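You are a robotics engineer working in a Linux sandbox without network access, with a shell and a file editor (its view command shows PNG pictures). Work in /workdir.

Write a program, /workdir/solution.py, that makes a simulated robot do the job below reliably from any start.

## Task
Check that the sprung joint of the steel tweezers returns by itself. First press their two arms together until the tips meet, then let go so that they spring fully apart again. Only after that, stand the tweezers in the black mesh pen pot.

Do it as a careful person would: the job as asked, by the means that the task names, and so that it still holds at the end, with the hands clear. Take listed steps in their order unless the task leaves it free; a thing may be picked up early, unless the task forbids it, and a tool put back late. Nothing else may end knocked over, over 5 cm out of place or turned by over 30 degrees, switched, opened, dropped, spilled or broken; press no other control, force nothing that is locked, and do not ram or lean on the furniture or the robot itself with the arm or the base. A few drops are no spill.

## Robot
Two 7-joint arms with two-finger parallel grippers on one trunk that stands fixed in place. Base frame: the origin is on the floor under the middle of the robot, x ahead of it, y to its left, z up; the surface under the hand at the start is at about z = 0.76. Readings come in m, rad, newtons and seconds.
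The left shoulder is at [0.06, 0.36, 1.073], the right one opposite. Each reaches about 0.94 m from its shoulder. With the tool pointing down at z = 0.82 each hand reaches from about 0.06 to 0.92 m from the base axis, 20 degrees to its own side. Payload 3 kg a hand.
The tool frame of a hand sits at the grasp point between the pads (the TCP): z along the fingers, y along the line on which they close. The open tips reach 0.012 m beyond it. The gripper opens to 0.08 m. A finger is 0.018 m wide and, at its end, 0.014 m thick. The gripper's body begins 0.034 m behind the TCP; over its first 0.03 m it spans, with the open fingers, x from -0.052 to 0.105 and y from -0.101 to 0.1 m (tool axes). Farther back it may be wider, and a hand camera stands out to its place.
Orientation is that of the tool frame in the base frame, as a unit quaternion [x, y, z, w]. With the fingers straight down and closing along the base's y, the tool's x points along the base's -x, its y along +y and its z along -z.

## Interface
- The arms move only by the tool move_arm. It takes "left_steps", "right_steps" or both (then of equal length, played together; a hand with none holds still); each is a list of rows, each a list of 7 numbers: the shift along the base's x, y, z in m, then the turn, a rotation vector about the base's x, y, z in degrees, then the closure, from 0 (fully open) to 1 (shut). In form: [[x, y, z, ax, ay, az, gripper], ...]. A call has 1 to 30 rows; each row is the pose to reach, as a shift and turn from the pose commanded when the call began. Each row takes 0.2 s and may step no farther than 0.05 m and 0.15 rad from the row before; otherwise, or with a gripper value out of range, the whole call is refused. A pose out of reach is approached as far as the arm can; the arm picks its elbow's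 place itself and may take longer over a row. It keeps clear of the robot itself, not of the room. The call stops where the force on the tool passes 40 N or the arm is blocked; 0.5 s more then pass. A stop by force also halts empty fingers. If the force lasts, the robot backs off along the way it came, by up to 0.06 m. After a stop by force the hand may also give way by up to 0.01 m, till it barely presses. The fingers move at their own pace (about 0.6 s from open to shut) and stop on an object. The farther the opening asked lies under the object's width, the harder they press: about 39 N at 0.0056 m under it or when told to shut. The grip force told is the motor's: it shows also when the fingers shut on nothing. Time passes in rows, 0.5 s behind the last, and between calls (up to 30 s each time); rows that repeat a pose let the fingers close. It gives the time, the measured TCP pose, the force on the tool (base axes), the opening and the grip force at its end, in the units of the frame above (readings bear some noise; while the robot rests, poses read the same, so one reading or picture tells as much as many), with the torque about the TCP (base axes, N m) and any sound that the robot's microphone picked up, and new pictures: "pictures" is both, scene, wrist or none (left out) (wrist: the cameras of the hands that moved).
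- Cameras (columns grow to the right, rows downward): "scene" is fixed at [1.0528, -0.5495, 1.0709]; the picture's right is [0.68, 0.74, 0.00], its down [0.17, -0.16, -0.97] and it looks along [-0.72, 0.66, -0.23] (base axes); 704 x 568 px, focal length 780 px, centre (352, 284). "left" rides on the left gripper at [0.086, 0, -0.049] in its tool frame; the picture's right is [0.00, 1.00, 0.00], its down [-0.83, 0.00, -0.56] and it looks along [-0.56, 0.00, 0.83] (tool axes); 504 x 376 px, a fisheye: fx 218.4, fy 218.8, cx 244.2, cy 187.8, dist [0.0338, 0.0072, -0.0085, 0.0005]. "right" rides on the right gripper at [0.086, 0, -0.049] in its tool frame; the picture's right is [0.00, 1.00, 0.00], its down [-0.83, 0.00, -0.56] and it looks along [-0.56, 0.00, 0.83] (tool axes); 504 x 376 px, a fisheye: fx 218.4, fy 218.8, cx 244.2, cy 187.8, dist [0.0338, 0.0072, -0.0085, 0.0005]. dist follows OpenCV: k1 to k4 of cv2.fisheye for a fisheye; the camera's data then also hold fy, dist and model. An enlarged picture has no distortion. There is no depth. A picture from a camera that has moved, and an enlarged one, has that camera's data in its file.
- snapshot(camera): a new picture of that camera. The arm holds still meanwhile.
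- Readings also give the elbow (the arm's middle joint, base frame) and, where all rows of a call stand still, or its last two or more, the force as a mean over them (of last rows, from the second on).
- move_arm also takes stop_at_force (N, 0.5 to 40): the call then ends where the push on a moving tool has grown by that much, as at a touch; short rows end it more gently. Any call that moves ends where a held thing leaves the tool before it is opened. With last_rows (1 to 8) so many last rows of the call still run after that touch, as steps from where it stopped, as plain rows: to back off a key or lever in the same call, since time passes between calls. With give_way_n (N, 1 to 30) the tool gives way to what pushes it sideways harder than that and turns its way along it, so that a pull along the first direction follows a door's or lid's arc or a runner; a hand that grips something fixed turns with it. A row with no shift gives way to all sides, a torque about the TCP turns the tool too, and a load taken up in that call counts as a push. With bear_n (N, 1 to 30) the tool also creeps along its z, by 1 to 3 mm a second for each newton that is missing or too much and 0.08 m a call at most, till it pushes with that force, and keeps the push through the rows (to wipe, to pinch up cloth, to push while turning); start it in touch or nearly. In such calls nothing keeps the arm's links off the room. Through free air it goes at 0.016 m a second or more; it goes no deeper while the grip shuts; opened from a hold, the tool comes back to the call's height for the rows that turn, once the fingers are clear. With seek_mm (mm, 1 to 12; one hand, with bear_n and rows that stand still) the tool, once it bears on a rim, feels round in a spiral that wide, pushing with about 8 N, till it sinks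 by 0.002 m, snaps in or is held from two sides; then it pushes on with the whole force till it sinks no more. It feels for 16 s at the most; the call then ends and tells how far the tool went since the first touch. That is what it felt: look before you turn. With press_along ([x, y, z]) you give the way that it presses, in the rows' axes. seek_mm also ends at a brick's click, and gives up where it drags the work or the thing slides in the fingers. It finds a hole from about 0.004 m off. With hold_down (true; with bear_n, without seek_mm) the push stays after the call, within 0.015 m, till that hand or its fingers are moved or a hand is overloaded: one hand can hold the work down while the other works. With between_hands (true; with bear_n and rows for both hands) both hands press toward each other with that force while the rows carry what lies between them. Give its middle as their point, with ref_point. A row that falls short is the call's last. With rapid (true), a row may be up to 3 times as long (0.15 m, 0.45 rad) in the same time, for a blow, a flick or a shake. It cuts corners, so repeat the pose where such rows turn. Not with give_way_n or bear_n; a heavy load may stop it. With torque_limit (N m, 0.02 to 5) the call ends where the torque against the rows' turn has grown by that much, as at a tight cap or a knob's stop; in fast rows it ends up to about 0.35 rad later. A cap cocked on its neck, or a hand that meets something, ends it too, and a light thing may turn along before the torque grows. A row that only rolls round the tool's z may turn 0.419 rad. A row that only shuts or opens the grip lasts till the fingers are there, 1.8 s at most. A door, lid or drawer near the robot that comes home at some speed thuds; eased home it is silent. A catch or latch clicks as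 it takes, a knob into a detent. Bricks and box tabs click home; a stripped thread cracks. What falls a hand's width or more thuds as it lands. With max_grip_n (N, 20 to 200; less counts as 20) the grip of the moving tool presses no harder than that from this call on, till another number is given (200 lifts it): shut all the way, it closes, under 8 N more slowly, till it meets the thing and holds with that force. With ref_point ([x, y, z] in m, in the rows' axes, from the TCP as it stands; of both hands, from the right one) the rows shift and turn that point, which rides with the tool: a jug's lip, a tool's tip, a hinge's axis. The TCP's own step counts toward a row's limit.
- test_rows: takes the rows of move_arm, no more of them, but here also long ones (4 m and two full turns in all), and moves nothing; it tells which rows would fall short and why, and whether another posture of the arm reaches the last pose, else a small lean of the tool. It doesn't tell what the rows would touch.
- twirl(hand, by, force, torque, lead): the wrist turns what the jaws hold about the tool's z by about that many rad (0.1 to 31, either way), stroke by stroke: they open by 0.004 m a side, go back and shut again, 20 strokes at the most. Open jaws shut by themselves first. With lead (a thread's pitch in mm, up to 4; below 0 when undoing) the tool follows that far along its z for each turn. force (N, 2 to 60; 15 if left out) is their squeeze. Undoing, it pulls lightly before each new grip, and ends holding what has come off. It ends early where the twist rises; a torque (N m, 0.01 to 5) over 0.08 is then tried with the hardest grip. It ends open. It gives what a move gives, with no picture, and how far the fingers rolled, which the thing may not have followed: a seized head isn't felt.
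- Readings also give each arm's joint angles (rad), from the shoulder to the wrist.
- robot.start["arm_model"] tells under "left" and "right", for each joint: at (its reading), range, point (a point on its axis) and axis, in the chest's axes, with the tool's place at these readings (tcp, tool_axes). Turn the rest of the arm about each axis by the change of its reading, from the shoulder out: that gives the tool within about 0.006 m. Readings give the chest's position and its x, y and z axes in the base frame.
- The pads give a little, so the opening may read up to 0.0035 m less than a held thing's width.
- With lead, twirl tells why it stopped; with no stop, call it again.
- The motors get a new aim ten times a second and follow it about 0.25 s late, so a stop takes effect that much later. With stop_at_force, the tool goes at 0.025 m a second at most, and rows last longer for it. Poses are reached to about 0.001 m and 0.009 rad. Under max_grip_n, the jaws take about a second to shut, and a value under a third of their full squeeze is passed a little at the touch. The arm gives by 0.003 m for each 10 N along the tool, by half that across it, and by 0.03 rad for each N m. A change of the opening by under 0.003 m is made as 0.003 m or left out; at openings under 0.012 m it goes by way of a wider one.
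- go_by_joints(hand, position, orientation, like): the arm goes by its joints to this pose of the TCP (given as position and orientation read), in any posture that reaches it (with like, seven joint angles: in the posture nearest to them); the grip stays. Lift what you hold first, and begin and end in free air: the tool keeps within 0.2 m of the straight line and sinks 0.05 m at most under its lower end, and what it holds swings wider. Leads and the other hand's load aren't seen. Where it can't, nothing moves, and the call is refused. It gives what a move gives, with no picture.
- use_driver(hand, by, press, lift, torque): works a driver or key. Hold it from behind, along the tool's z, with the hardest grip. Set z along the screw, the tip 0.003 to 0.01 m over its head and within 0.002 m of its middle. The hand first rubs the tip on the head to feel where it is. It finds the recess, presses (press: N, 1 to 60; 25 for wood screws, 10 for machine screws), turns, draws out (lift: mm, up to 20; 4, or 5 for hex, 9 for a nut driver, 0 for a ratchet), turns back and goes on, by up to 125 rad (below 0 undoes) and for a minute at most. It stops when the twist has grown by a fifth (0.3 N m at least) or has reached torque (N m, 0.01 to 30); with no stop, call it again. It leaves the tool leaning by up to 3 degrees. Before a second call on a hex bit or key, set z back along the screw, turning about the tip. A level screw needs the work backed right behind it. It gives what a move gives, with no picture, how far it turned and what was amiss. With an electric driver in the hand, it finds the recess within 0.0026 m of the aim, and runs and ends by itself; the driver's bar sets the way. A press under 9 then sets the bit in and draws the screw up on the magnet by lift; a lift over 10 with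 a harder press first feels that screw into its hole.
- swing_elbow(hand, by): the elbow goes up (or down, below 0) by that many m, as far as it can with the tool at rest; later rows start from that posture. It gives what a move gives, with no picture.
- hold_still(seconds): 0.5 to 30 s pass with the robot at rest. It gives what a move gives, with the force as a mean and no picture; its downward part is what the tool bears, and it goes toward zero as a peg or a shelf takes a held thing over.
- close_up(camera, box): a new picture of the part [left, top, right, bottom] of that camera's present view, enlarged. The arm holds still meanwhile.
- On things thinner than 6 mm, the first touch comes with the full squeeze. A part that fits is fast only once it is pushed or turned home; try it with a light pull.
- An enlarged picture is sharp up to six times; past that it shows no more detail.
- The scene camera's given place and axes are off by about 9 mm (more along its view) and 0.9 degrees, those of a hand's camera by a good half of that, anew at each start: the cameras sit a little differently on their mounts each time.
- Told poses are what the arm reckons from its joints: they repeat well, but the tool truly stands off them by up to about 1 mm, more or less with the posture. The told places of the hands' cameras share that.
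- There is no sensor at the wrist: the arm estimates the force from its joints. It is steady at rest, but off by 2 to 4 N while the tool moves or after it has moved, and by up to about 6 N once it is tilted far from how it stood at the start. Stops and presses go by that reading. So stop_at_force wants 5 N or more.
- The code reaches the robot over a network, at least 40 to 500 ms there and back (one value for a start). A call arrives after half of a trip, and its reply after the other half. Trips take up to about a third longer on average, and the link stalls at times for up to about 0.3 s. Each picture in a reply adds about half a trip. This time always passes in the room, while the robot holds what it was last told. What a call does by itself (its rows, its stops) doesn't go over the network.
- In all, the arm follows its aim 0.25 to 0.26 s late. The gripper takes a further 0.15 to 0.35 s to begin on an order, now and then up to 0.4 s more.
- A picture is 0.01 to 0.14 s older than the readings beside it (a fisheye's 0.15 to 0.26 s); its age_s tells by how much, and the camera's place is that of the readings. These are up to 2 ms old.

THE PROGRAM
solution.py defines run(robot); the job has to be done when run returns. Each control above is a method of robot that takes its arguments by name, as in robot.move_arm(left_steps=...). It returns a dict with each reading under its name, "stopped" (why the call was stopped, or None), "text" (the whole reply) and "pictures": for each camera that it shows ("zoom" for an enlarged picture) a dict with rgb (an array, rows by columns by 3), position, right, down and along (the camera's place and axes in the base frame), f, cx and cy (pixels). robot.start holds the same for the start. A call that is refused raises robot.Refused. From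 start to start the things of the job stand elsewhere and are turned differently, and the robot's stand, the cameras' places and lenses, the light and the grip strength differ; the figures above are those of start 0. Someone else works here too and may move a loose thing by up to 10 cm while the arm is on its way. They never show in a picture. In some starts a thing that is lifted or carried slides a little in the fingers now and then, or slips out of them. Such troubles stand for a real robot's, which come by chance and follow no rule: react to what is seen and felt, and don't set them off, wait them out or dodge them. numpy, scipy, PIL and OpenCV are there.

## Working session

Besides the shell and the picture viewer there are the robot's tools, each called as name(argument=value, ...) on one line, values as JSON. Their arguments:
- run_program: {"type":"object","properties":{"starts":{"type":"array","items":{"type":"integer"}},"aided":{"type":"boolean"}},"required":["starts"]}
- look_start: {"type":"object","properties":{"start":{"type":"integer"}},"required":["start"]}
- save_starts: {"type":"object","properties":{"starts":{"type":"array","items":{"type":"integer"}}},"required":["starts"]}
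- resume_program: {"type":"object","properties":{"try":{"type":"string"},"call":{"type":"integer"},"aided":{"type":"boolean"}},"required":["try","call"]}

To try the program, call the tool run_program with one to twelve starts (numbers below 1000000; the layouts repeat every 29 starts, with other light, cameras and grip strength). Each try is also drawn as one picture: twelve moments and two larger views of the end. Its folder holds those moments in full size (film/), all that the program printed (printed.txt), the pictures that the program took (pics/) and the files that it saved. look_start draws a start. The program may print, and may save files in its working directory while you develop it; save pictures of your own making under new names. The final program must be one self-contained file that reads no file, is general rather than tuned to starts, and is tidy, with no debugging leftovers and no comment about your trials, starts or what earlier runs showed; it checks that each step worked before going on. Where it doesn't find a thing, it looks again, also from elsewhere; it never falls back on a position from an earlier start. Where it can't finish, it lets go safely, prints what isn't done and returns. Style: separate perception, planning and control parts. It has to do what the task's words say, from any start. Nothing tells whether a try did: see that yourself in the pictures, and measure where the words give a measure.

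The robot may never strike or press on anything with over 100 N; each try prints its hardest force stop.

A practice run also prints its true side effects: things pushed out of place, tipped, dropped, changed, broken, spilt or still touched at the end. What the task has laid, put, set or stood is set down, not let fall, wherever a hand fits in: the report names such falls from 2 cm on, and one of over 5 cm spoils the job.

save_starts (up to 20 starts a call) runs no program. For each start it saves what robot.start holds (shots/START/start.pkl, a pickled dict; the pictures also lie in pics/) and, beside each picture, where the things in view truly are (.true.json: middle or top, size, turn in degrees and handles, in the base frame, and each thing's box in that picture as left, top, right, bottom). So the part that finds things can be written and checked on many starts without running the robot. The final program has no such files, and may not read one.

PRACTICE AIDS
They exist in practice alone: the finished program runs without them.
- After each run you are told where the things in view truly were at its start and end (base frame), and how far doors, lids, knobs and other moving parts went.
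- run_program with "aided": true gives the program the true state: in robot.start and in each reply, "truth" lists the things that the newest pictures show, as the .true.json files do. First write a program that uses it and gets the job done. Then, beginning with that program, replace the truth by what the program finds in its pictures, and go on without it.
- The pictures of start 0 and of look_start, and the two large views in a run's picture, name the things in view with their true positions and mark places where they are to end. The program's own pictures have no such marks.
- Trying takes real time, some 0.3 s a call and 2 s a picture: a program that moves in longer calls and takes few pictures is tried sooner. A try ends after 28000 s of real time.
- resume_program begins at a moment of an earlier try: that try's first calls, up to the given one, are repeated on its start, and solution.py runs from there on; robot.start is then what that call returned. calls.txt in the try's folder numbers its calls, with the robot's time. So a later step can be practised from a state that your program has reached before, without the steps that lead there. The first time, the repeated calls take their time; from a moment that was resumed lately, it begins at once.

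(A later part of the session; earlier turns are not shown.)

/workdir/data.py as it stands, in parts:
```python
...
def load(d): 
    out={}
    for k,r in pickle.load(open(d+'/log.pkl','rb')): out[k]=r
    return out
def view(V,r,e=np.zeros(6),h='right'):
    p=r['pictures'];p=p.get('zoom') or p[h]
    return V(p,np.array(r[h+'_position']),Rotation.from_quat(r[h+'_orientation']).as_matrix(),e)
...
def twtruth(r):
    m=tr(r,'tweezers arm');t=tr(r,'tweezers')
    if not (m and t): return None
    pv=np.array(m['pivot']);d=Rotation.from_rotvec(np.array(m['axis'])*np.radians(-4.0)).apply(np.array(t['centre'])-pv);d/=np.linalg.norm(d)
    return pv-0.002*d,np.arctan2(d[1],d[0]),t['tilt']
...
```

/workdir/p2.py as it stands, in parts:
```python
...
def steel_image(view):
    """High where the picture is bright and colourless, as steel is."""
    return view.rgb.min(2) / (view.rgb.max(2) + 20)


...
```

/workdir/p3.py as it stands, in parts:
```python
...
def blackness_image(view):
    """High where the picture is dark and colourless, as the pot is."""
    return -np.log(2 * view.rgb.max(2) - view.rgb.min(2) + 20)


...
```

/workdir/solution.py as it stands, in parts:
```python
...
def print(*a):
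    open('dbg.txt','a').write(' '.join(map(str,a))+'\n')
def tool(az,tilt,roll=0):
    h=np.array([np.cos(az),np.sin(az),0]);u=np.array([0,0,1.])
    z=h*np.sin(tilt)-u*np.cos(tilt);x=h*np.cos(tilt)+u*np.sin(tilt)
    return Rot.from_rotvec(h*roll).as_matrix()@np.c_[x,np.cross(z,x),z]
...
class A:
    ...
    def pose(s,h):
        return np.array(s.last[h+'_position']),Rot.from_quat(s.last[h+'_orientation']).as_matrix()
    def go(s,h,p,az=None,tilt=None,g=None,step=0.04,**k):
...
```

View /workdir/v/a.png

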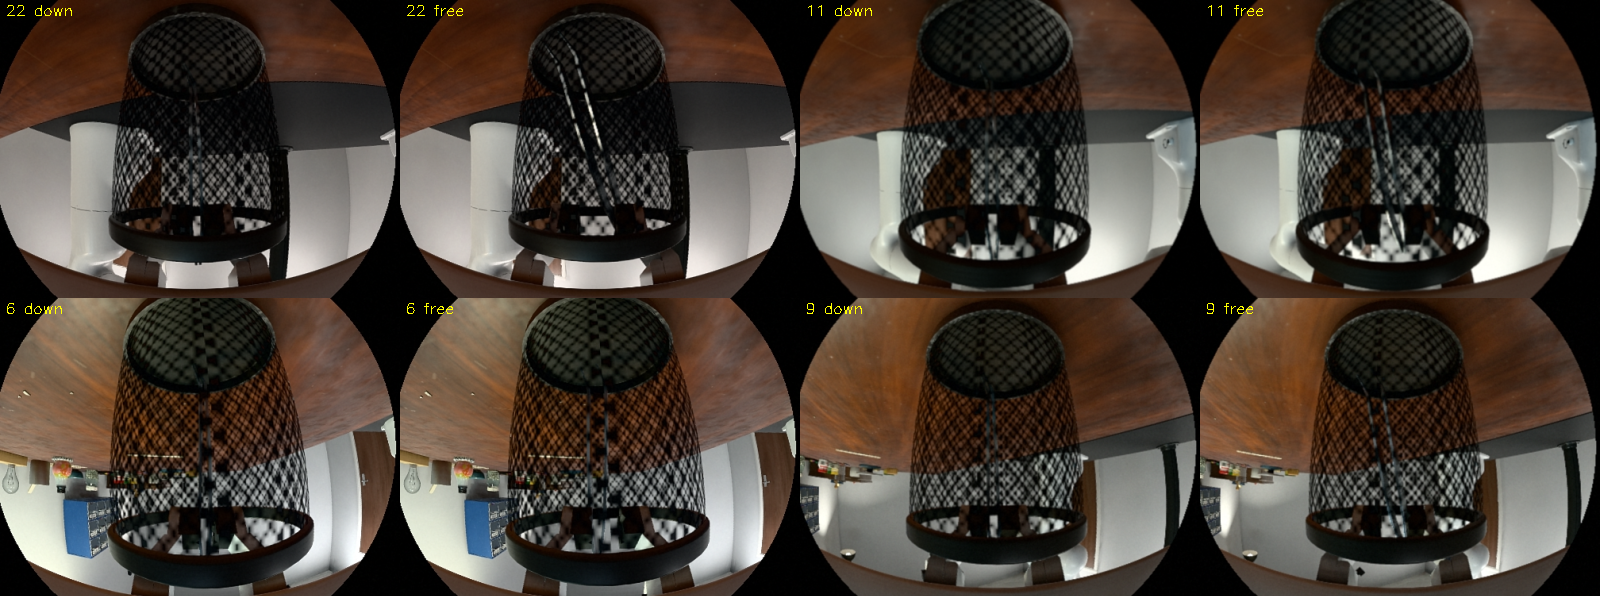

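```bash
cd /workdir && cat > main.py <<'EOF'
"""Test the spring of the steel tweezers, then stand them in the black mesh pen pot.

The right hand does the job by its own camera; the left hand keeps out of its way.
Lengths are in m and angles in rad, in the base frame unless said otherwise.
"""
from dataclasses import dataclass, replace
from itertools import combinations, product

import cv2
import numpy as np
from scipy.optimize import least_squares
from scipy.spatial.transform import Rotation

# ---------------------------------------------------------------------------------------------
# Geometry
# ---------------------------------------------------------------------------------------------

UP = np.array([0.0, 0.0, 1.0])
TABLE_Z = 0.76
LENGTH = 0.124
LYING_Z = TABLE_Z + 0.0055
FULL_SPREAD = np.radians(4.0)
POT_RADIUS = 0.04
POT_FLOOR_Z = TABLE_Z + 0.004
RIM_Z = TABLE_Z + 0.096


def heading(angle):
    return np.array([np.cos(angle), np.sin(angle), 0.0])


def turn_about(axis, angle):
    return Rotation.from_rotvec(axis * angle).as_matrix()


def nearest_turn(angle, near):
    """The angle plus those whole turns that bring it nearest to another."""
    return near + (angle - near + np.pi) % (2 * np.pi) - np.pi


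def at_height(point, z):
    return np.array([point[0], point[1], z])


def circle(count):
    return np.array([heading(angle) for angle in np.arange(count) * 2 * np.pi / count])


def plane_grid(centre, half_size, step, z):
    ticks = np.arange(-half_size, half_size + step / 2, step)
    x, y = np.meshgrid(centre[0] + ticks, centre[1] + ticks)
    return np.dstack([x, y, np.full_like(x, z)])


@dataclass(frozen=True)
class Pose:
    """A pose of the tool. Its camera side faces the azimuth, the fingers tilt from straight
    down toward that side, and the whole rolls about that level direction."""

    position: np.ndarray
    azimuth: float
    tilt: float = 0.0
    roll: float = 0.0

    @classmethod
    def read(cls, position, quaternion, near_azimuth):
        upright = Rotation.from_quat(quaternion) * Rotation.from_rotvec([np.pi, 0, 0])
        azimuth, roll, pitch = upright.as_euler("ZXY")
        return cls(np.array(position, float), nearest_turn(azimuth, near_azimuth), -pitch, roll)

    @property
    def angles(self):
        return np.array([self.azimuth, self.tilt, self.roll])

    @property
    def axes(self):
        return Rotation.from_euler("ZXY", [self.azimuth, self.roll, -self.tilt]).as_matrix() * [1, -1, -1]

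    def to_base(self, points):
        return self.position + points @ self.axes.T

    def to_tool(self, points):
        return (points - self.position) @ self.axes

    def shifted(self, shift):
        return replace(self, position=self.position + shift)

    def at_height(self, z):
        return replace(self, position=at_height(self.position, z))

    def placing(self, tool_point, target):
        """The same orientation, with a point of the tool frame on the target."""
        return self.shifted(target - self.to_base(tool_point))


# ---------------------------------------------------------------------------------------------
# Perception: the camera
# ---------------------------------------------------------------------------------------------

class View:
    """One picture of the hand camera, with the pose of the tool that carried it."""

    def __init__(self, picture, tool, mount_error):
        self.picture, self.tool = picture, tool
        told_axes = np.column_stack([picture[name] for name in ("right", "down", "along")])
        self.origin = np.asarray(picture["position"]) + tool.axes @ mount_error[:3]
        self.axes = Rotation.from_rotvec(tool.axes @ mount_error[3:]).as_matrix() @ told_axes

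    @property
    def rgb(self):
        return np.asarray(self.picture["rgb"], np.float32)

    def project(self, points):
        lens = self.picture
        x, y, z = np.moveaxis((points - self.origin) @ self.axes, -1, 0)
        if lens.get("model") == "fisheye":
            radius = np.hypot(x, y) + 1e-12
            angle = np.arctan2(radius, z)
            scale = angle * np.polyval([*lens["dist"][::-1], 1.0], angle ** 2) / radius
            scale = np.where(angle < 1.1, scale, 1e4)
        else:
            scale = 1.0 / np.maximum(z, 1e-4)
        return np.stack([lens["cx"] + lens["f"] * scale * x,
                         lens["cy"] + lens.get("fy", lens["f"]) * scale * y], -1)

    def sample(self, image, points):
        """What a grey image of this view shows at an array of points; NaN outside the picture."""
        pixels = np.clip(self.project(points) - 0.5, -9, 9999).astype(np.float32)
        return cv2.remap(image, pixels, None, cv2.INTER_LINEAR, borderValue=np.nan)

    def sample_clear(self, image, points):
        """As sample, but also NaN from the fingertips back, where the hand may be in the way."""
        eye = self.tool.to_tool(self.origin)
        rays = self.tool.to_tool(points) - eye
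        hidden = rays[..., 0] * (0.016 - eye[2]) < (0.014 - eye[0]) * rays[..., 2]
        return np.where(hidden, np.float32(np.nan), self.sample(image, points))


def table_texture(view, grid):
    """The table's fine pattern on a grid, at an even contrast, and where on the grid it is seen."""
    grey = view.sample_clear(np.log(view.rgb.mean(2) + 10), grid)
    seen = cv2.erode(np.uint8(np.isfinite(grey)), np.ones((25, 25)))
    grey = np.nan_to_num(grey)
    detail = cv2.GaussianBlur(grey, (0, 0), 1.2) - cv2.GaussianBlur(grey, (0, 0), 6)
    return detail / (np.sqrt(cv2.GaussianBlur(detail ** 2, (0, 0), 8)) + 0.01), seen


def matched_rays(a, b):
    """The rays of two views, each in its camera's axes, toward the same spots of the table."""
    step, search = 0.001, 35
    grid = plane_grid((a.origin + b.origin) / 2, 0.25, step, TABLE_Z)
    (first, seen_a), (second, seen_b) = table_texture(a, grid), table_texture(b, grid)
    spots = cv2.goodFeaturesToTrack(first, 300, 0.02, 9, mask=seen_a & seen_b, blockSize=9)
    if spots is None:
        return np.zeros((2, 0, 3))
    # The whole pictures are aligned first, so that a repeating pattern cannot lead the spots astray.
    coarse_a, coarse_b = (cv2.GaussianBlur(image, (0, 0), 2) for image in (first * seen_a, second * seen_b))
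    overlap = cv2.matchTemplate(np.pad(coarse_b, search), coarse_a, cv2.TM_CCORR)
    shift = np.float32(cv2.minMaxLoc(overlap)[3]) - search
    first, second = (np.uint8(np.clip(128 + 40 * image, 0, 255)) for image in (first, second))
    flow = dict(winSize=(25, 25), maxLevel=1, flags=cv2.OPTFLOW_USE_INITIAL_FLOW)
    there, found, error = cv2.calcOpticalFlowPyrLK(first, second, spots, spots + shift, **flow)
    back = cv2.calcOpticalFlowPyrLK(second, first, there, there - shift, **flow)[0]
    good = (found[:, 0] > 0) & (error[:, 0] < 16) & (np.linalg.norm(back - spots, axis=2)[:, 0] < 0.5)
    return [(grid[0, 0] + step * np.pad(pixels[good, 0], ((0, 0), (0, 1))) - view.origin) @ view.axes
            for view, pixels in ((a, spots), (b, there))]


def fit_mount_error(views):
    """The shift and turn of the camera on its mount with which the views agree best on the table."""
    pairs = [(a, b, *matched_rays(a, b)) for a, b in combinations(views, 2)]

    def on_table(view, rays, x):
        view = View(view.picture, view.tool, x[:6])
        rays = rays @ view.axes.T
        slopes = rays[:, :2] / rays[:, 2:]
        return view.origin[:2] + slopes * (TABLE_Z + x[6] - view.origin[2]), slopes

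    def misfit(x):
        parts = [x / [0.005, 0.005, 0.005, 0.01, 0.01, 0.01, 0.002]]
        for a, b, rays_a, rays_b in pairs:
            (at_a, slopes_a), (at_b, slopes_b) = on_table(a, rays_a, x), on_table(b, rays_b, x)
            gap, parallax = at_a - at_b, slopes_a - slopes_b
            height = -(gap * parallax).sum(1) / ((parallax ** 2).sum(1) + 0.04)
            parts += [(gap + height[:, None] * parallax).ravel() / 0.0006, height / 0.003]
        return np.concatenate(parts)

    x = np.zeros(7)
    for loss in ("soft_l1", "cauchy"):
        x = least_squares(misfit, x, loss=loss, x_scale=0.005).x
    return x[:6]


def climb(score, start, steps, rounds=6):
    """Maximise a function that scores many rows of parameters at once, on ever finer grids."""
    best, steps = np.array(start, float), np.array(steps, float)
    offsets = np.array(list(product(*[(0, -1, 1, -2, 2) if step else (0,) for step in steps])))
    for _ in range(rounds):
        tries = best + offsets * steps
        scores = score(tries)
        best, steps = tries[np.argmax(scores)], steps * 0.55
    return best, float(scores.max())


# ---------------------------------------------------------------------------------------------
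# Perception: the tweezers
# ---------------------------------------------------------------------------------------------

FLAT, BENT_LEFT, BENT_RIGHT = 0, 1, -1


@dataclass(frozen=True)
class Tweezers:
    """Tweezers that lie flat, or on edge with their tips bent to one side."""

    heel: np.ndarray
    azimuth: float
    lie: int
    score: float = 0.0      # how much of the outline a picture bore out, up to 1
    squeeze: float = 0.0    # 0 when fully apart, about 1 when the tips meet

    def point(self, along):
        return self.heel + along * heading(self.azimuth)

    @property
    def middle(self):
        return self.point(LENGTH / 2)

    def distance(self, other):
        return max(np.linalg.norm(self.point(s) - other.point(s)) for s in (0, LENGTH))


def outline(lie, pitch_mm=2.5):
    """Cross-sections of the tweezers as seen from above.

    Gives their places (along from the heel, left, up), their half widths and their arm
    (1 left, -1 right, 0 both). The tables are in mm."""
    if lie == FLAT:
        s = np.arange(1, 123, pitch_mm)
        half = np.interp(s, [0, 25, 70, 108, 124], [3.7, 4.1, 4.1, 2, 0.5])
        rows = [[s, 0 * s, np.interp(s, [0, 25, 108], [1, 4, 6]), half, 0 * s]]
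    else:
        rows = []
        for arm, bend, tip in ((1, 106.5, 122), (-1, 109, 123.5)):
            s = np.arange(1, tip, pitch_mm)
            left = np.interp(s, [0, 25, 70, bend, tip], [0.9 * arm, 4 * arm, 4.7 * arm, 5 * arm, 5 * arm + 5.1])
            half = np.interp(s, [bend, tip], [0.8, 0.4])
            rows.append([s, lie * left, np.interp(s, [70, 124], [4, 0.5]), half, 0 * s + lie * arm])
    table = np.hstack(rows).T
    return table[:, :3] / 1000, table[:, 3] / 1000, table[:, 4]


def steel_image(view):
    """High where the picture is bright and colourless, as steel is."""
    rgb = view.rgb
    return rgb.min(2) / (rgb.max(2) + 20)


def stripe_evidence(view, image, centres, across, half):
    """How far the image stands out from both of its sides at each cross-section: -0.2 to 1."""
    inner = np.maximum(half - 0.001, 0)[:, None] * across
    outer = (half + 0.0012)[:, None] * across
    steps = [view.sample(image, centres + side * inner) - view.sample(image, centres + side * outer)
             for side in (1, -1)]
    return np.tanh(np.maximum(np.nan_to_num(np.minimum(*steps)) / 0.15, -0.2))


def fit_tweezers(view, image, guess, may_squeeze=False):
    """Refine a guess by its outline; steel just beyond its two ends counts against it."""
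    places, half, arm = outline(guess.lie)
    beyond = np.array([[s, 0, 0.002] for s in (-0.002, -0.004, -0.006, 0.127, 0.129, 0.131)])
    weights = np.r_[np.full(len(half), 1 / len(half)), np.full(6, -0.015)]
    places, half, arm = np.r_[places, beyond], np.r_[half, [half[0]] * 3, [0.0005] * 3], np.r_[arm, np.zeros(6)]
    along, left = heading(guess.azimuth), heading(guess.azimuth + np.pi / 2)
    s = places[:, 0] - LENGTH / 2

    def score(tries):
        slide, shift, turn, squeeze = tries.T[..., None]
        t = places[:, 1] - arm * places[:, 0] * squeeze * FULL_SPREAD / 2 + shift + turn * s
        centres = guess.middle + (s + slide)[..., None] * along + t[..., None] * left + places[:, 2:] * UP
        return stripe_evidence(view, image, centres, left, half) @ weights

    steps = [0.003, 0.0008, 0.015, 0.25 * may_squeeze]
    (slide, shift, turn, squeeze), best = climb(score, [0, 0, 0, guess.squeeze], steps)
    middle, azimuth = guess.middle + slide * along + shift * left, guess.azimuth + turn
    return Tweezers(middle - LENGTH / 2 * heading(azimuth), azimuth, guess.lie, best, squeeze)


def tweezers_guesses(view, image, centre, half_size):
    """Rough places of lying tweezers: the best of each outline, slid over the table at each turn."""
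    step, guesses = 0.001, []
    margin = int(LENGTH / 2 / step) + 1
    square = plane_grid(np.zeros(2), half_size + LENGTH / 2, step, 0.0)
    size = len(square) - 2 * margin
    outlines = {lie: outline(lie, 6) for lie in (FLAT, BENT_LEFT)}
    for turn in np.radians(np.arange(0, 180, 2.5)):
        grid = square @ turn_about(UP, turn).T + at_height(centre, LYING_Z)
        top = cv2.blur(np.nan_to_num(view.sample_clear(image, grid + 0.004 * UP), nan=1.0), (5, 1))
        stripes = {}
        for inner, outer in ((0, 2), (1, 4), (2, 5), (3, 6)):
            steps = [np.roll(top, side * inner, 0) - np.roll(top, side * outer, 0) for side in (1, -1)]
            stripes[inner + 1] = cv2.dilate(np.tanh(np.maximum(np.minimum(*steps), 0) / 0.1), np.ones((3, 1)))
        for (lie, (places, half, _)), way in product(outlines.items(), (1, -1)):
            total = 0
            for (s, t, _), width in zip(places, half):
                column, row = (margin + round(v / step) for v in (way * (s - LENGTH / 2), t))
                total = total + stripes[max(1, round(width / step))][row:row + size, column:column + size]
            _, peak, _, (column, row) = cv2.minMaxLoc(total / len(half))
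            azimuth = turn + np.pi * (way < 0)
            heel = grid[row + margin, column + margin] - LENGTH / 2 * heading(azimuth)
            guesses.append(Tweezers(heel, azimuth, lie, peak))
    return sorted(guesses, key=lambda guess: -guess.score)


def find_tweezers(view, centre, half_size):
    """The likeliest tweezers that lie with their middle near a place."""
    image = steel_image(view)
    guesses = tweezers_guesses(view, image, centre, half_size)

    def best_of(tries):
        return max((fit_tweezers(view, image, guess) for guess in tries), key=lambda fit: fit.score)

    flat = [guess for guess in guesses if guess.lie == FLAT][:6]
    on_edge = [guess for guess in guesses if guess.lie != FLAT][:6]
    best = best_of(flat + on_edge + [replace(guess, lie=BENT_RIGHT) for guess in on_edge])
    reversed_ = replace(best, heel=best.point(LENGTH), azimuth=best.azimuth + np.pi)
    return best_of(replace(way, lie=lie) for way in (best, reversed_) for lie in (FLAT, BENT_LEFT, BENT_RIGHT))


def measure_squeeze(view, tweezers):
    """Refit tweezers that lie between the fingers, together with how far their arms are shut."""
    image = steel_image(view)
    guesses = [replace(tweezers, heel=tweezers.heel + shift * heading(tweezers.azimuth + np.pi / 2), squeeze=squeeze)
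               for shift, squeeze in product((0, -0.003, 0.003), (0, 1))]
    return max((fit_tweezers(view, image, guess, tweezers.lie != FLAT) for guess in guesses),
               key=lambda fit: fit.score)


def heel_evidence(views, pot):
    """How clearly all views show the bright end of a heel at one place just above the pot's rim."""
    levels = [plane_grid(pot.centre, 0.06, 0.001, z) for z in RIM_Z + np.arange(0.012, 0.036, 0.002)]
    evidence = []
    for view in views:
        brightness = np.log(view.rgb.min(2) + 20)
        tops = [cv2.blur(np.nan_to_num(view.sample_clear(brightness, grid), nan=0.0), (3, 3)) for grid in levels]
        evidence.append([cv2.morphologyEx(top, cv2.MORPH_TOPHAT, np.ones((11, 11))) for top in tops])
    return float(np.min(evidence, axis=0).max())


# ---------------------------------------------------------------------------------------------
# Perception: the pot
# ---------------------------------------------------------------------------------------------

@dataclass(frozen=True)
class Pot:
    centre: np.ndarray
    score: float    # how much of the rim and the foot a picture bore out, up to 1


def blackness_image(view):
    """High where the picture is dark and colourless, as the pot is."""
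    rgb = view.rgb
    return -np.log(2 * rgb.max(2) - rgb.min(2) + 20)


def pot_evidence(view, image, centres, count):
    """For pots at these places, how well the picture shows a thin black rim and a black foot."""

    def ring(radius, z):
        middles = np.c_[centres[:, :2], np.full(len(centres), z)]
        return view.sample_clear(image, middles[:, None] + (POT_RADIUS + radius) * circle(count))

    rim = ring(-0.001, RIM_Z) - np.maximum(ring(-0.007, RIM_Z), ring(0.005, RIM_Z))
    foot = ring(-0.004, POT_FLOOR_Z) - ring(0.004, POT_FLOOR_Z)
    return np.maximum(np.tanh(np.nan_to_num(np.c_[rim, foot]) / 0.3), -0.2).mean(1)


def find_pot(view, centre, half_size):
    """The likeliest upright pot near a place."""
    image = blackness_image(view)
    places = plane_grid(centre, half_size, 0.004, TABLE_Z)
    scores = np.concatenate([pot_evidence(view, image, row, 24) for row in places])
    fits = [climb(lambda tries: pot_evidence(view, image, tries, 72), place[:2], [0.002, 0.002], 4)
            for place in places.reshape(-1, 3)[np.argsort(-scores)[:8]]]
    place, score = max(fits, key=lambda fit: fit[1])
    return Pot(at_height(place, TABLE_Z), score)


# ---------------------------------------------------------------------------------------------
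# Planning
# ---------------------------------------------------------------------------------------------

SHOULDER = np.array([0.06, -0.36, 1.073])
PARKED = np.array([0.35, 0.66, 1.12])           # where the left hand waits
WORK_SPOT = np.array([0.60, -0.15, TABLE_Z])    # in front of the right arm; looking begins here
WORK_AREA = np.array([[0.22, -0.45], [0.85, 0.50]])
CAMERA = np.array([0.086, 0.0, -0.049])         # tool frame
CLEAR_SIGHT = np.array([-0.42, 0.0, 0.91])      # from the camera, well past the fingertips
HAND_BOXES = np.array([[[-0.012, -0.04, -0.034], [0.012, 0.04, 0.012]],     # fingers
                       [[-0.04, -0.105, -0.11], [0.04, 0.105, -0.034]],     # body
                       [[0.04, -0.03, -0.11], [0.11, 0.03, -0.03]],         # camera
                       [[-0.07, -0.07, -0.3], [0.07, 0.07, -0.11]]])        # wrist

SAFE_Z = RIM_Z + 0.045          # the hand passes over the pot
OVER_Z = TABLE_Z + 0.04         # the fingertips pass over lying tweezers
GRASP_TILT = np.radians(35)     # toward the tips, so that these can later point down
SQUEEZE_AT = 0.06               # from the heel: the ribs
HOLD_AT = 0.03                  # from the heel: clear of the taper, yet at the rim when stood
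LEAN = np.radians(12)           # of the tweezers as they are set down
SIDE_LEAN = np.radians(-3)


def polar_from_shoulder(point):
    x, y = (point - SHOULDER)[:2]
    return np.hypot(x, y), np.arctan2(y, x)


def path(start, waypoints, step, turn):
    """Poses through the waypoints, no farther apart than the step and the turn."""
    poses = []
    for end in waypoints:
        shift, swing = end.position - start.position, end.angles - start.angles
        count = max(1, int(np.ceil(max(np.linalg.norm(shift) / step, np.linalg.norm(swing) / turn))))
        poses += [Pose(start.position + shift * part, *(start.angles + swing * part))
                  for part in np.arange(1, count + 1) / count]
        start = end
    return poses


def overhead_route(start, end):
    """Up, across above the pot's height, and down."""
    return [pose.at_height(max(pose.position[2], SAFE_Z)) for pose in (start, end)] + [end]


def looking_pose(spot, azimuth, tilt, distance):
    return Pose(np.zeros(3), azimuth, tilt).placing(CAMERA + distance * CLEAR_SIGHT, at_height(spot, TABLE_Z))


def looking_poses(spot, distance):
    """Poses from which the camera sees a spot of the table, the steepest view first."""
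    inward = polar_from_shoulder(spot)[1] + np.pi
    return [looking_pose(spot, inward + aside, tilt, distance)
            for tilt in np.radians([35, 15, 0, -15]) for aside in np.radians([0, -60, 60])]


def search_spots(likely):
    """Spots whose views cover the work area, those nearest to the likely place first."""
    spots = plane_grid(likely, 0.8, 0.2, TABLE_Z).reshape(-1, 3)
    inside = ((spots[:, :2] > WORK_AREA[0] - 0.08) & (spots[:, :2] < WORK_AREA[1] + 0.08)).all(1)
    return sorted(spots[inside], key=lambda spot: np.linalg.norm(spot - likely))


def clears_pot(pose, pot):
    """Whether the hand can come straight down to the pose without touching the pot."""
    heights = np.arange(TABLE_Z - 0.1, RIM_Z + 0.005, 0.01)
    wall = np.concatenate([at_height(pot.centre, z) + (POT_RADIUS + 0.008) * circle(24) for z in heights])
    wall = pose.to_tool(wall)[:, None]
    return not ((wall > HAND_BOXES[:, 0]) & (wall < HAND_BOXES[:, 1])).all(2).any()


def grasp_pose(tweezers, along):
    """Over the tweezers, the fingers on either side of them and pointing toward their tips."""
    place = at_height(tweezers.point(along), OVER_Z)
    inward = polar_from_shoulder(place)[1] + np.pi
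    return Pose(place, nearest_turn(tweezers.azimuth, inward), GRASP_TILT)


@dataclass(frozen=True)
class Hold:
    """How the tweezers sit in the hand: their tips and their direction, in the tool frame."""

    tips: np.ndarray
    along: np.ndarray


@dataclass(frozen=True)
class Placing:
    """The poses for standing held tweezers in the pot."""

    look: Pose
    hover: Pose
    down: Pose


def placings(pot, hold):
    """Ways to stand the held tweezers in the pot, the handiest for the arm first."""
    distance, bearing = polar_from_shoulder(pot.centre)
    handiest = bearing + np.pi + np.radians(np.interp(distance, [0.3, 0.55, 0.85], [140, 90, 30]))
    tilt = np.arctan2(hold.along[2], hold.along[0]) - np.pi / 2 + LEAN
    for azimuth in handiest + np.radians([0, -20, 20, -40, 40]):
        floor = at_height(pot.centre, POT_FLOOR_Z + 0.001) - 0.005 * heading(azimuth)
        above = at_height(floor, RIM_Z + 0.025)
        upright = Pose(np.zeros(3), azimuth, tilt, SIDE_LEAN)
        yield Placing(look=replace(upright, tilt=np.radians(-15)).placing(hold.tips, above),
                      hover=upright.placing(hold.tips, above),
                      down=upright.placing(hold.tips, floor))


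# ---------------------------------------------------------------------------------------------
# Control: one arm
# ---------------------------------------------------------------------------------------------

OPEN, ASTRIDE, LOOSE, SHUT = 0.0, 0.6, 0.825, 1.0


class Arm:
    """The moves, the grip and the camera of one arm."""

    def __init__(self, robot, side):
        self.robot, self.side = robot, side
        self.closure = OPEN
        self.mount_error = np.zeros(6)
        self.pose = Pose(np.zeros(3), np.pi)
        self._note(robot.start)
        self.first_view = View(robot.start["pictures"][side], self.pose, self.mount_error)

    def _note(self, reply):
        position, quaternion = reply[f"{self.side}_position"], reply[f"{self.side}_orientation"]
        self.pose = Pose.read(position, quaternion, self.pose.azimuth)
        self.width = reply[f"{self.side}_gripper_width"]
        self.stopped = reply["stopped"]

    def _steps(self, poses):
        turns = (Rotation.from_matrix(pose.axes @ self.pose.axes.T).as_rotvec(degrees=True) for pose in poses)
        rows = [np.r_[pose.position - self.pose.position, turn, self.closure].tolist()
                for pose, turn in zip(poses, turns)]
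        return {f"{self.side}_steps": rows}

    def reaches(self, waypoints):
        reply = self.robot.test_rows(**self._steps(path(self.pose, waypoints, 0.3, 0.6)))
        return "every row is in reach" in reply["text"]

    def move(self, *waypoints, step=0.04, **guard):
        """Go through the waypoints; tells whether the hand got to the last one."""
        poses = path(self.pose, waypoints, step, 0.12)
        poses.append(poses[-1])
        for first in range(0, len(poses), 24):
            part = poses[first:first + 24]
            self._note(self.robot.move_arm(**self._steps(part), **guard))
            missed = np.linalg.norm(self.pose.position - part[-1].position) > 0.006
            if self.stopped or missed or np.linalg.norm(self.pose.angles - part[-1].angles) > 0.025:
                return False
        return True

    def grip(self, closure, **limit):
        self.closure = closure
        self._note(self.robot.move_arm(**self._steps([self.pose] * 4), **limit))

    def look(self):
        picture = self.robot.snapshot(camera=self.side)["pictures"][self.side]
        return View(picture, self.pose, self.mount_error)

    def look_closely(self, centre, radius):
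        """An enlarged picture of a level disc."""
        edge = self.first_view.tool.to_base(self.pose.to_tool(centre + radius * circle(24)))
        pixels = self.first_view.project(edge)
        size = np.array(self.first_view.rgb.shape[1::-1])
        low = np.clip(pixels.min(0), 0.06 * size, 0.7 * size)
        high = np.clip(pixels.max(0), low + 0.2 * size, 0.94 * size)
        reply = self.robot.close_up(camera=self.side, box=[int(v) for v in (*low, *high)])
        return View(reply["pictures"]["zoom"], self.pose, self.mount_error)


# ---------------------------------------------------------------------------------------------
# Control: the job
# ---------------------------------------------------------------------------------------------

ATTEMPTS = 5
TWEEZERS_SEEN = 0.62    # least scores that count as a sighting
POT_SEEN = 0.4
POT_STILL_THERE = 0.2
HEEL_SEEN = 0.45


class Unfinished(Exception):
    """The job cannot go on."""


class Job:
    def __init__(self, robot):
        self.arm, self.idle_arm = Arm(robot, "right"), Arm(robot, "left")
        self.tweezers = self.pot = self.hold = None

    # Getting about and finding things

    def travel(self, poses):
        """Go overhead to the first of the poses that is in reach; tells whether that worked."""
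        for pose in poses:
            route = overhead_route(self.arm.pose, pose)
            if self.arm.reaches(route):
                return self.arm.move(*route)
        return False

    def prepare(self):
        """Clear the left hand away, find how the camera sits on its mount, and find both things."""
        self.idle_arm.move(replace(self.idle_arm.pose, position=PARKED))
        views = [self.arm.first_view]
        for azimuth, distance in ((np.pi, 0.3), (np.pi / 2, 0.23)):
            if not self.travel([looking_pose(WORK_SPOT, azimuth, GRASP_TILT, distance)]):
                raise Unfinished("the hand cannot get a view of the table")
            views.append(self.arm.look_closely(WORK_SPOT, 0.65 * distance))
        self.arm.mount_error = fit_mount_error(views)
        self.pot = self.search_pot(WORK_SPOT)
        self.tweezers = self.search_tweezers(WORK_SPOT)

    def search_pot(self, likely):
        for spot in search_spots(likely):
            if self.travel(looking_poses(spot, 0.34)):
                pot = find_pot(self.arm.look(), spot, 0.3)
                if pot.score > POT_SEEN:
                    return pot
        raise Unfinished("the pen pot is not to be seen")

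    def search_tweezers(self, likely):
        for spot in search_spots(likely):
            if self.travel(looking_poses(spot, 0.3)):
                tweezers = find_tweezers(self.arm.look_closely(spot, 0.19), spot, 0.14)
                if tweezers.score > TWEEZERS_SEEN:
                    return tweezers
        raise Unfinished("the tweezers are not to be seen")

    # Taking the tweezers between the fingers

    def see_tweezers(self, half_size):
        """Look for the tweezers around their last known place; tells whether they were seen."""
        spot = self.tweezers.middle
        seen = find_tweezers(self.arm.look_closely(spot, half_size + 0.07), spot, half_size)
        if seen.score > TWEEZERS_SEEN:
            self.tweezers = seen
        return seen.score > TWEEZERS_SEEN

    def come_over(self, along):
        """Bring the open fingers over the tweezers, and follow these if they have been moved."""
        self.arm.grip(ASTRIDE)
        for _ in range(2 * ATTEMPTS):
            expected, over = self.tweezers, grasp_pose(self.tweezers, along)
            if not clears_pot(over, self.pot):
                raise Unfinished("the tweezers lie too near the pot")
            if np.linalg.norm(self.arm.pose.position - over.position) < 0.05:
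                arrived = self.arm.move(self.arm.pose.at_height(OVER_Z), over, stop_at_force=10)
            else:
                if not self.travel([over.at_height(SAFE_Z)]):
                    raise Unfinished("the tweezers lie out of reach")
                if not self.see_tweezers(0.12):
                    self.tweezers = self.search_tweezers(expected.middle)
                if self.tweezers.distance(expected) > 0.01:
                    continue
                expected, over = self.tweezers, grasp_pose(self.tweezers, along)
                arrived = self.arm.move(over.at_height(OVER_Z + 0.03)) and self.arm.move(over, stop_at_force=10)
            if not (arrived and self.see_tweezers(0.02)):
                self.arm.move(self.arm.pose.at_height(SAFE_Z))
            elif self.tweezers.distance(expected) < 0.005:
                return grasp_pose(self.tweezers, along)
        raise Unfinished("the hand cannot get over the tweezers")

    def touch_down(self, pose):
        """Lower the hand under a pose until it feels the surface, and ease off."""
        if self.arm.move(pose, pose.at_height(TABLE_Z + 0.025), step=0.003, stop_at_force=6):
            self.arm.move(pose.at_height(TABLE_Z + 0.01), step=0.0012, stop_at_force=6)
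        self.arm.move(self.arm.pose.shifted(0.001 * UP))

    def read_squeeze(self):
        """The tweezers as they lie between the fingers, or None if they are not seen there."""
        expected = replace(self.tweezers, heel=self.tweezers.heel)
        seen = measure_squeeze(self.arm.look_closely(expected.middle, 0.07), expected)
        return seen if seen.score > 0.5 else None

    def straddle(self, along):
        """Set the open fingers down on either side of the tweezers; gives these as seen there."""
        for _ in range(ATTEMPTS):
            self.touch_down(self.come_over(along))
            seen = self.read_squeeze()
            if seen and np.linalg.norm((seen.point(along) - self.arm.pose.position)[:2]) < 0.005:
                self.tweezers = seen
                return seen
            self.arm.move(self.arm.pose.at_height(SAFE_Z))
        raise Unfinished("the fingers cannot get astride the tweezers")

    def has_tweezers(self):
        return self.arm.closure == SHUT and 0.003 < self.arm.width < 0.012

    # The steps of the job

    def test_spring(self):
        """Press the arms together where the tweezers lie, let go, and see them spring apart."""
        for _ in range(ATTEMPTS):
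            before = self.straddle(SQUEEZE_AT)
            self.arm.grip(SHUT, max_grip_n=20)
            pressed = self.read_squeeze() if self.has_tweezers() else None
            self.arm.grip(ASTRIDE)
            after = self.read_squeeze()
            self.tweezers = after or before
            if pressed and after and pressed.squeeze > 0.8 and after.squeeze < max(before.squeeze, 0) + 0.12:
                return
        raise Unfinished("the tips were not seen to meet and to spring apart again")

    def pick_up(self):
        for _ in range(ATTEMPTS):
            self.straddle(HOLD_AT)
            self.arm.grip(SHUT, max_grip_n=200)
            seen = self.read_squeeze() if self.has_tweezers() else None
            if seen:
                pose = self.arm.pose
                self.hold = Hold(pose.to_tool(seen.point(LENGTH)), heading(seen.azimuth) @ pose.axes)
                self.arm.move(pose.at_height(SAFE_Z + 0.01), step=0.025)
                if self.has_tweezers():
                    return
        raise Unfinished("the tweezers do not stay in the fingers")

    def aim_at_pot(self):
        """Carry the tips over the pot until two looks agree on its place; None if they are lost."""
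        for _ in range(2 * ATTEMPTS):
            for placing in placings(self.pot, self.hold):
                if self.arm.reaches([placing.look, placing.hover, placing.down]):
                    break
            else:
                raise Unfinished("the pot is out of reach")
            arrived = self.arm.move(placing.look)
            if not self.has_tweezers():
                return None
            if not arrived:
                continue
            view, expected = self.arm.look(), self.pot
            still_there, anywhere = (find_pot(view, expected.centre, size) for size in (0.006, 0.13))
            if still_there.score > max(POT_STILL_THERE, anywhere.score - 0.1):
                self.pot = still_there
            elif anywhere.score > POT_SEEN:
                self.pot = anywhere
                continue
            else:
                self.pot = self.search_pot(expected.centre)
                continue
            shift = self.pot.centre - expected.centre
            return Placing(*(pose.shifted(shift) for pose in (placing.look, placing.hover, placing.down)))
        raise Unfinished("the pot's place cannot be made sure")

    def lower_into_pot(self, placing):
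        """Tells whether the held tweezers have come to the floor of the pot."""
        if self.arm.move(placing.hover) and self.arm.move(placing.down.shifted(0.01 * UP), stop_at_force=8):
            self.arm.move(placing.down, step=0.002, stop_at_force=5)
        low_enough = self.arm.pose.position[2] < placing.down.position[2] + 0.012
        return (low_enough and self.has_tweezers()
                and find_pot(self.arm.look(), self.pot.centre, 0.008).score > POT_STILL_THERE)

    def release_and_withdraw(self):
        self.arm.grip(LOOSE)
        pose = self.arm.pose
        back = pose.shifted(0.02 * UP - 0.03 * pose.axes[:, 2])
        self.arm.move(back, step=0.01)
        self.arm.move(back.shifted(0.1 * UP))

    def stands_in_pot(self):
        """Whether two views show the pot upright, with the heel of the tweezers above its rim."""
        views = []
        for aside in (-0.02, 0.02):
            azimuth = self.arm.pose.azimuth
            side = aside * heading(azimuth + np.pi / 2)
            poses = [looking_pose(self.pot.centre - 0.04 * heading(azimuth), azimuth, tilt, 0.32).shifted(side)
                     for tilt in np.radians([15, 0, -15])]
            self.travel(poses)
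            views.append(self.arm.look_closely(at_height(self.pot.centre, RIM_Z), 0.085))
        pot = max((find_pot(view, self.pot.centre, 0.03) for view in views), key=lambda pot: pot.score)
        return pot.score > POT_STILL_THERE and heel_evidence(views, pot) > HEEL_SEEN

    def stand_in_pot(self):
        for _ in range(ATTEMPTS):
            if not self.has_tweezers():
                self.pick_up()
            placing = self.aim_at_pot()
            if placing and self.lower_into_pot(placing):
                self.release_and_withdraw()
            else:
                self.arm.move(self.arm.pose.at_height(SAFE_Z + 0.08))
            if not self.has_tweezers():
                lost_over = at_height(self.arm.pose.position, TABLE_Z)
                if self.stands_in_pot():
                    return
                self.tweezers = self.search_tweezers(lost_over)
        raise Unfinished("the tweezers would not go into the pot")

    def let_go_safely(self):
        """Lay down what the hand still holds, where it came from, and lift the hand clear."""
        if self.has_tweezers():
            over = grasp_pose(self.tweezers, HOLD_AT)
            self.travel([over])
            self.touch_down(self.arm.pose)
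        self.arm.grip(ASTRIDE)
        self.arm.move(self.arm.pose.at_height(max(self.arm.pose.position[2], SAFE_Z)))


def run(robot):
    job = Job(robot)
    steps = [("find the tweezers and the pot", job.prepare),
             ("test the spring of the tweezers", job.test_spring),
             ("stand the tweezers in the pot", job.stand_in_pot)]
    for index, (_, step) in enumerate(steps):
        try:
            step()
        except (Unfinished, robot.Refused) as reason:
            job.let_go_safely()
            print(f"Not done: {'; '.join(name for name, _ in steps[index:])} ({reason}).")
            return
    print("Done: the tips met and sprang apart, and the tweezers stand in the pot.")
EOF
cat > devlog.py <<'EOF'


# ---- development logging ----
import pickle as _pk, traceback as _tb, time as _time
_LOG=[];_T=[0.0]
def _d(*a): open('dbg.txt','a').write('%6.1f '%_T[0]+' '.join(map(str,a))+'\n')
def _f(x):
    if isinstance(x,Tweezers): return 'TW(%s az%.1f lie%d sc%.2f sq%.2f)'%(np.round(x.heel[:2]*1000,1),np.degrees(x.azimuth),x.lie,x.score,x.squeeze)
    if isinstance(x,Pot): return 'POT(%s sc%.2f)'%(np.round(x.centre[:2]*1000,1),x.score)
    if isinstance(x,np.ndarray): return str(np.round(x*1000,1))
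    if isinstance(x,float): return '%.3f'%x
    if isinstance(x,Pose): return 'P(%s %s)'%(np.round(x.position*1000,1),np.round(np.degrees(x.angles),1))
    if isinstance(x,(Placing,View,list)): return type(x).__name__
    return repr(x)[:200]
def _wrap(name):
    f=globals()[name]
    def g(*a,**k):
        t=_time.process_time();r=f(*a,**k);_d('   ',name,_f(r),'%.1fs'%(_time.process_time()-t),'pic',len(_LOG)-1);return r
    globals()[name]=g
for _n in DEV_FUNCS: _wrap(_n)
def _wrapm(cls,name):
    f=getattr(cls,name)
    def g(self,*a,**k):
        _d(name,*map(_f,a));r=f(self,*a,**k)
        if r is not None:_d(name,'->',_f(r))
        return r
    setattr(cls,name,g)
for _n in [n for n in vars(Job) if not n.startswith('_') and n not in DEV_SKIP]: _wrapm(Job,_n)
_run=run
class _Spy:
    def __init__(s,r): s.r=r;s.start=r.start;s.Refused=r.Refused;s.last=r.start;s.n=0;_LOG.append(('start',dict(r.start)))
    def __getattr__(s,n):
        def call(**k):
            r=getattr(s.r,n)(**k);s.n+=1
            if n=='move_arm':
                s.last=r;_T[0]=r['t']
                if r['stopped']: _d('      stop',s.n,r['stopped'][:110],r['right_position'],r['right_gripper_width'])
                if 'short' in r['text'] or 'sound' in r['text'] or 'heard' in r['text']: _d('      text',r['text'][-250:].replace('\n',' | '))
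            elif n=='test_rows':
                if 'every row is in reach' not in r['text']: _d('      test',r['text'][:160].replace('\n',' | '))
            else:
                _LOG.append((n,{**s.last,**r,'call':s.n}))
                for x in r.get('truth',[]):
                    if x['name']=='tweezers' and 'centre' in x: _d('      truth tw',x['centre'],x['yaw'],x['tilt'])
            return r
        return call
def run(robot):
    try: _run(_Spy(robot))
    except Exception: _d(_tb.format_exc());raise
    finally: _pk.dump(_LOG,open('log.pkl','wb'))
EOF
cat > mk.sh <<'EOF'
(cat main.py; echo; echo "DEV_FUNCS=['fit_mount_error','find_tweezers','measure_squeeze','heel_evidence','find_pot']+[n for n in ('measure_hold',) if n in globals()];DEV_SKIP=['has_tweezers','travel','read_squeeze','see_tweezers']"; cat devlog.py) > solution.py
python3 -c "import solution"
EOF
sh mk.sh; cat > t7.py <<'EOF'
from main import *; from data import load,R1,tr,twtruth; import time
def vw(r,e=np.zeros(6)):
    p=r['pictures'];return View(p.get('zoom') or p['right'],Pose.read(r['right_position'],r['right_orientation'],np.pi),e)
if __name__=='__main__':
  for d in R1[::3]:
    L=load(d);t=time.time();e=fit_mount_error([vw(L[k]) for k in ('start','top180z','topz')]);T=twtruth(L['topz'])
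    f=find_tweezers(vw(L['top180z'],e),WORK_SPOT,0.14);g=measure_squeeze(vw(L['gripz'],e),f);p=find_pot(vw(L['down'],e),np.array(tr(L['start'],'pen pot')['centre']),0.008)
    print(d,(e*1e3).round(1),(f.heel-T[0]).round(4),f.score,g.score,g.squeeze,p.score,heel_evidence([vw(L['end'],e),vw(L['endz'],e)],p),time.time()-t)
EOF
python3 t7.py
```

```text
runs/005_start0 [-8.6  5.4  1.   9.2  5.4  3.9] [-0.0001  0.0003 -0.0015] 0.9766602891622755 0.8200809869683365 0.924375 0.43602922558784485 0.7330172061920166 1.8469882011413574
runs/005_start26 [-8.6  1.6  3.7  2.   4.7 -4.8] [-0.0014  0.0022 -0.0015] 0.9513878273309566 0.8257166646879963 0.8965312500000001 0.36362728476524353 0.5997426509857178 1.8518116474151611
runs/006_start12 [-6.7  1.7  2.4  3.6 -0.8 -8.3] [-0.0003  0.0001 -0.0015] 0.9602951137362313 0.8219735270202496 0.9091133593750002 0.30190107226371765 1.291616439819336 1.827038049697876
runs/006_start3 [ -7.1  -4.    0.6 -10.6  11.6  -9.8] [-0.0004  0.0014 -0.0015] 0.9693723590556076 0.8192958996384119 0.9068257031250001 0.4161291718482971 1.465590238571167 1.8523917198181152
runs/006_start6 [ -6.8  -8.1   5.9  -2.8   4.8 -14.8] [-0.0008  0.001  -0.0015] 0.9781570393837067 0.845993144932602 0.9388321093750001 0.36093488335609436 0.9827432632446289 1.8790218830108643
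runs/006_start9 [-2.8 -1.8  1.9 -7.1 10.  -3.8] [-0.001   0.0004 -0.0015] 0.960525737785145 0.7931840060240759 0.8965312500000001 0.39407628774642944 1.1679048538208008 1.8387763500213623
```

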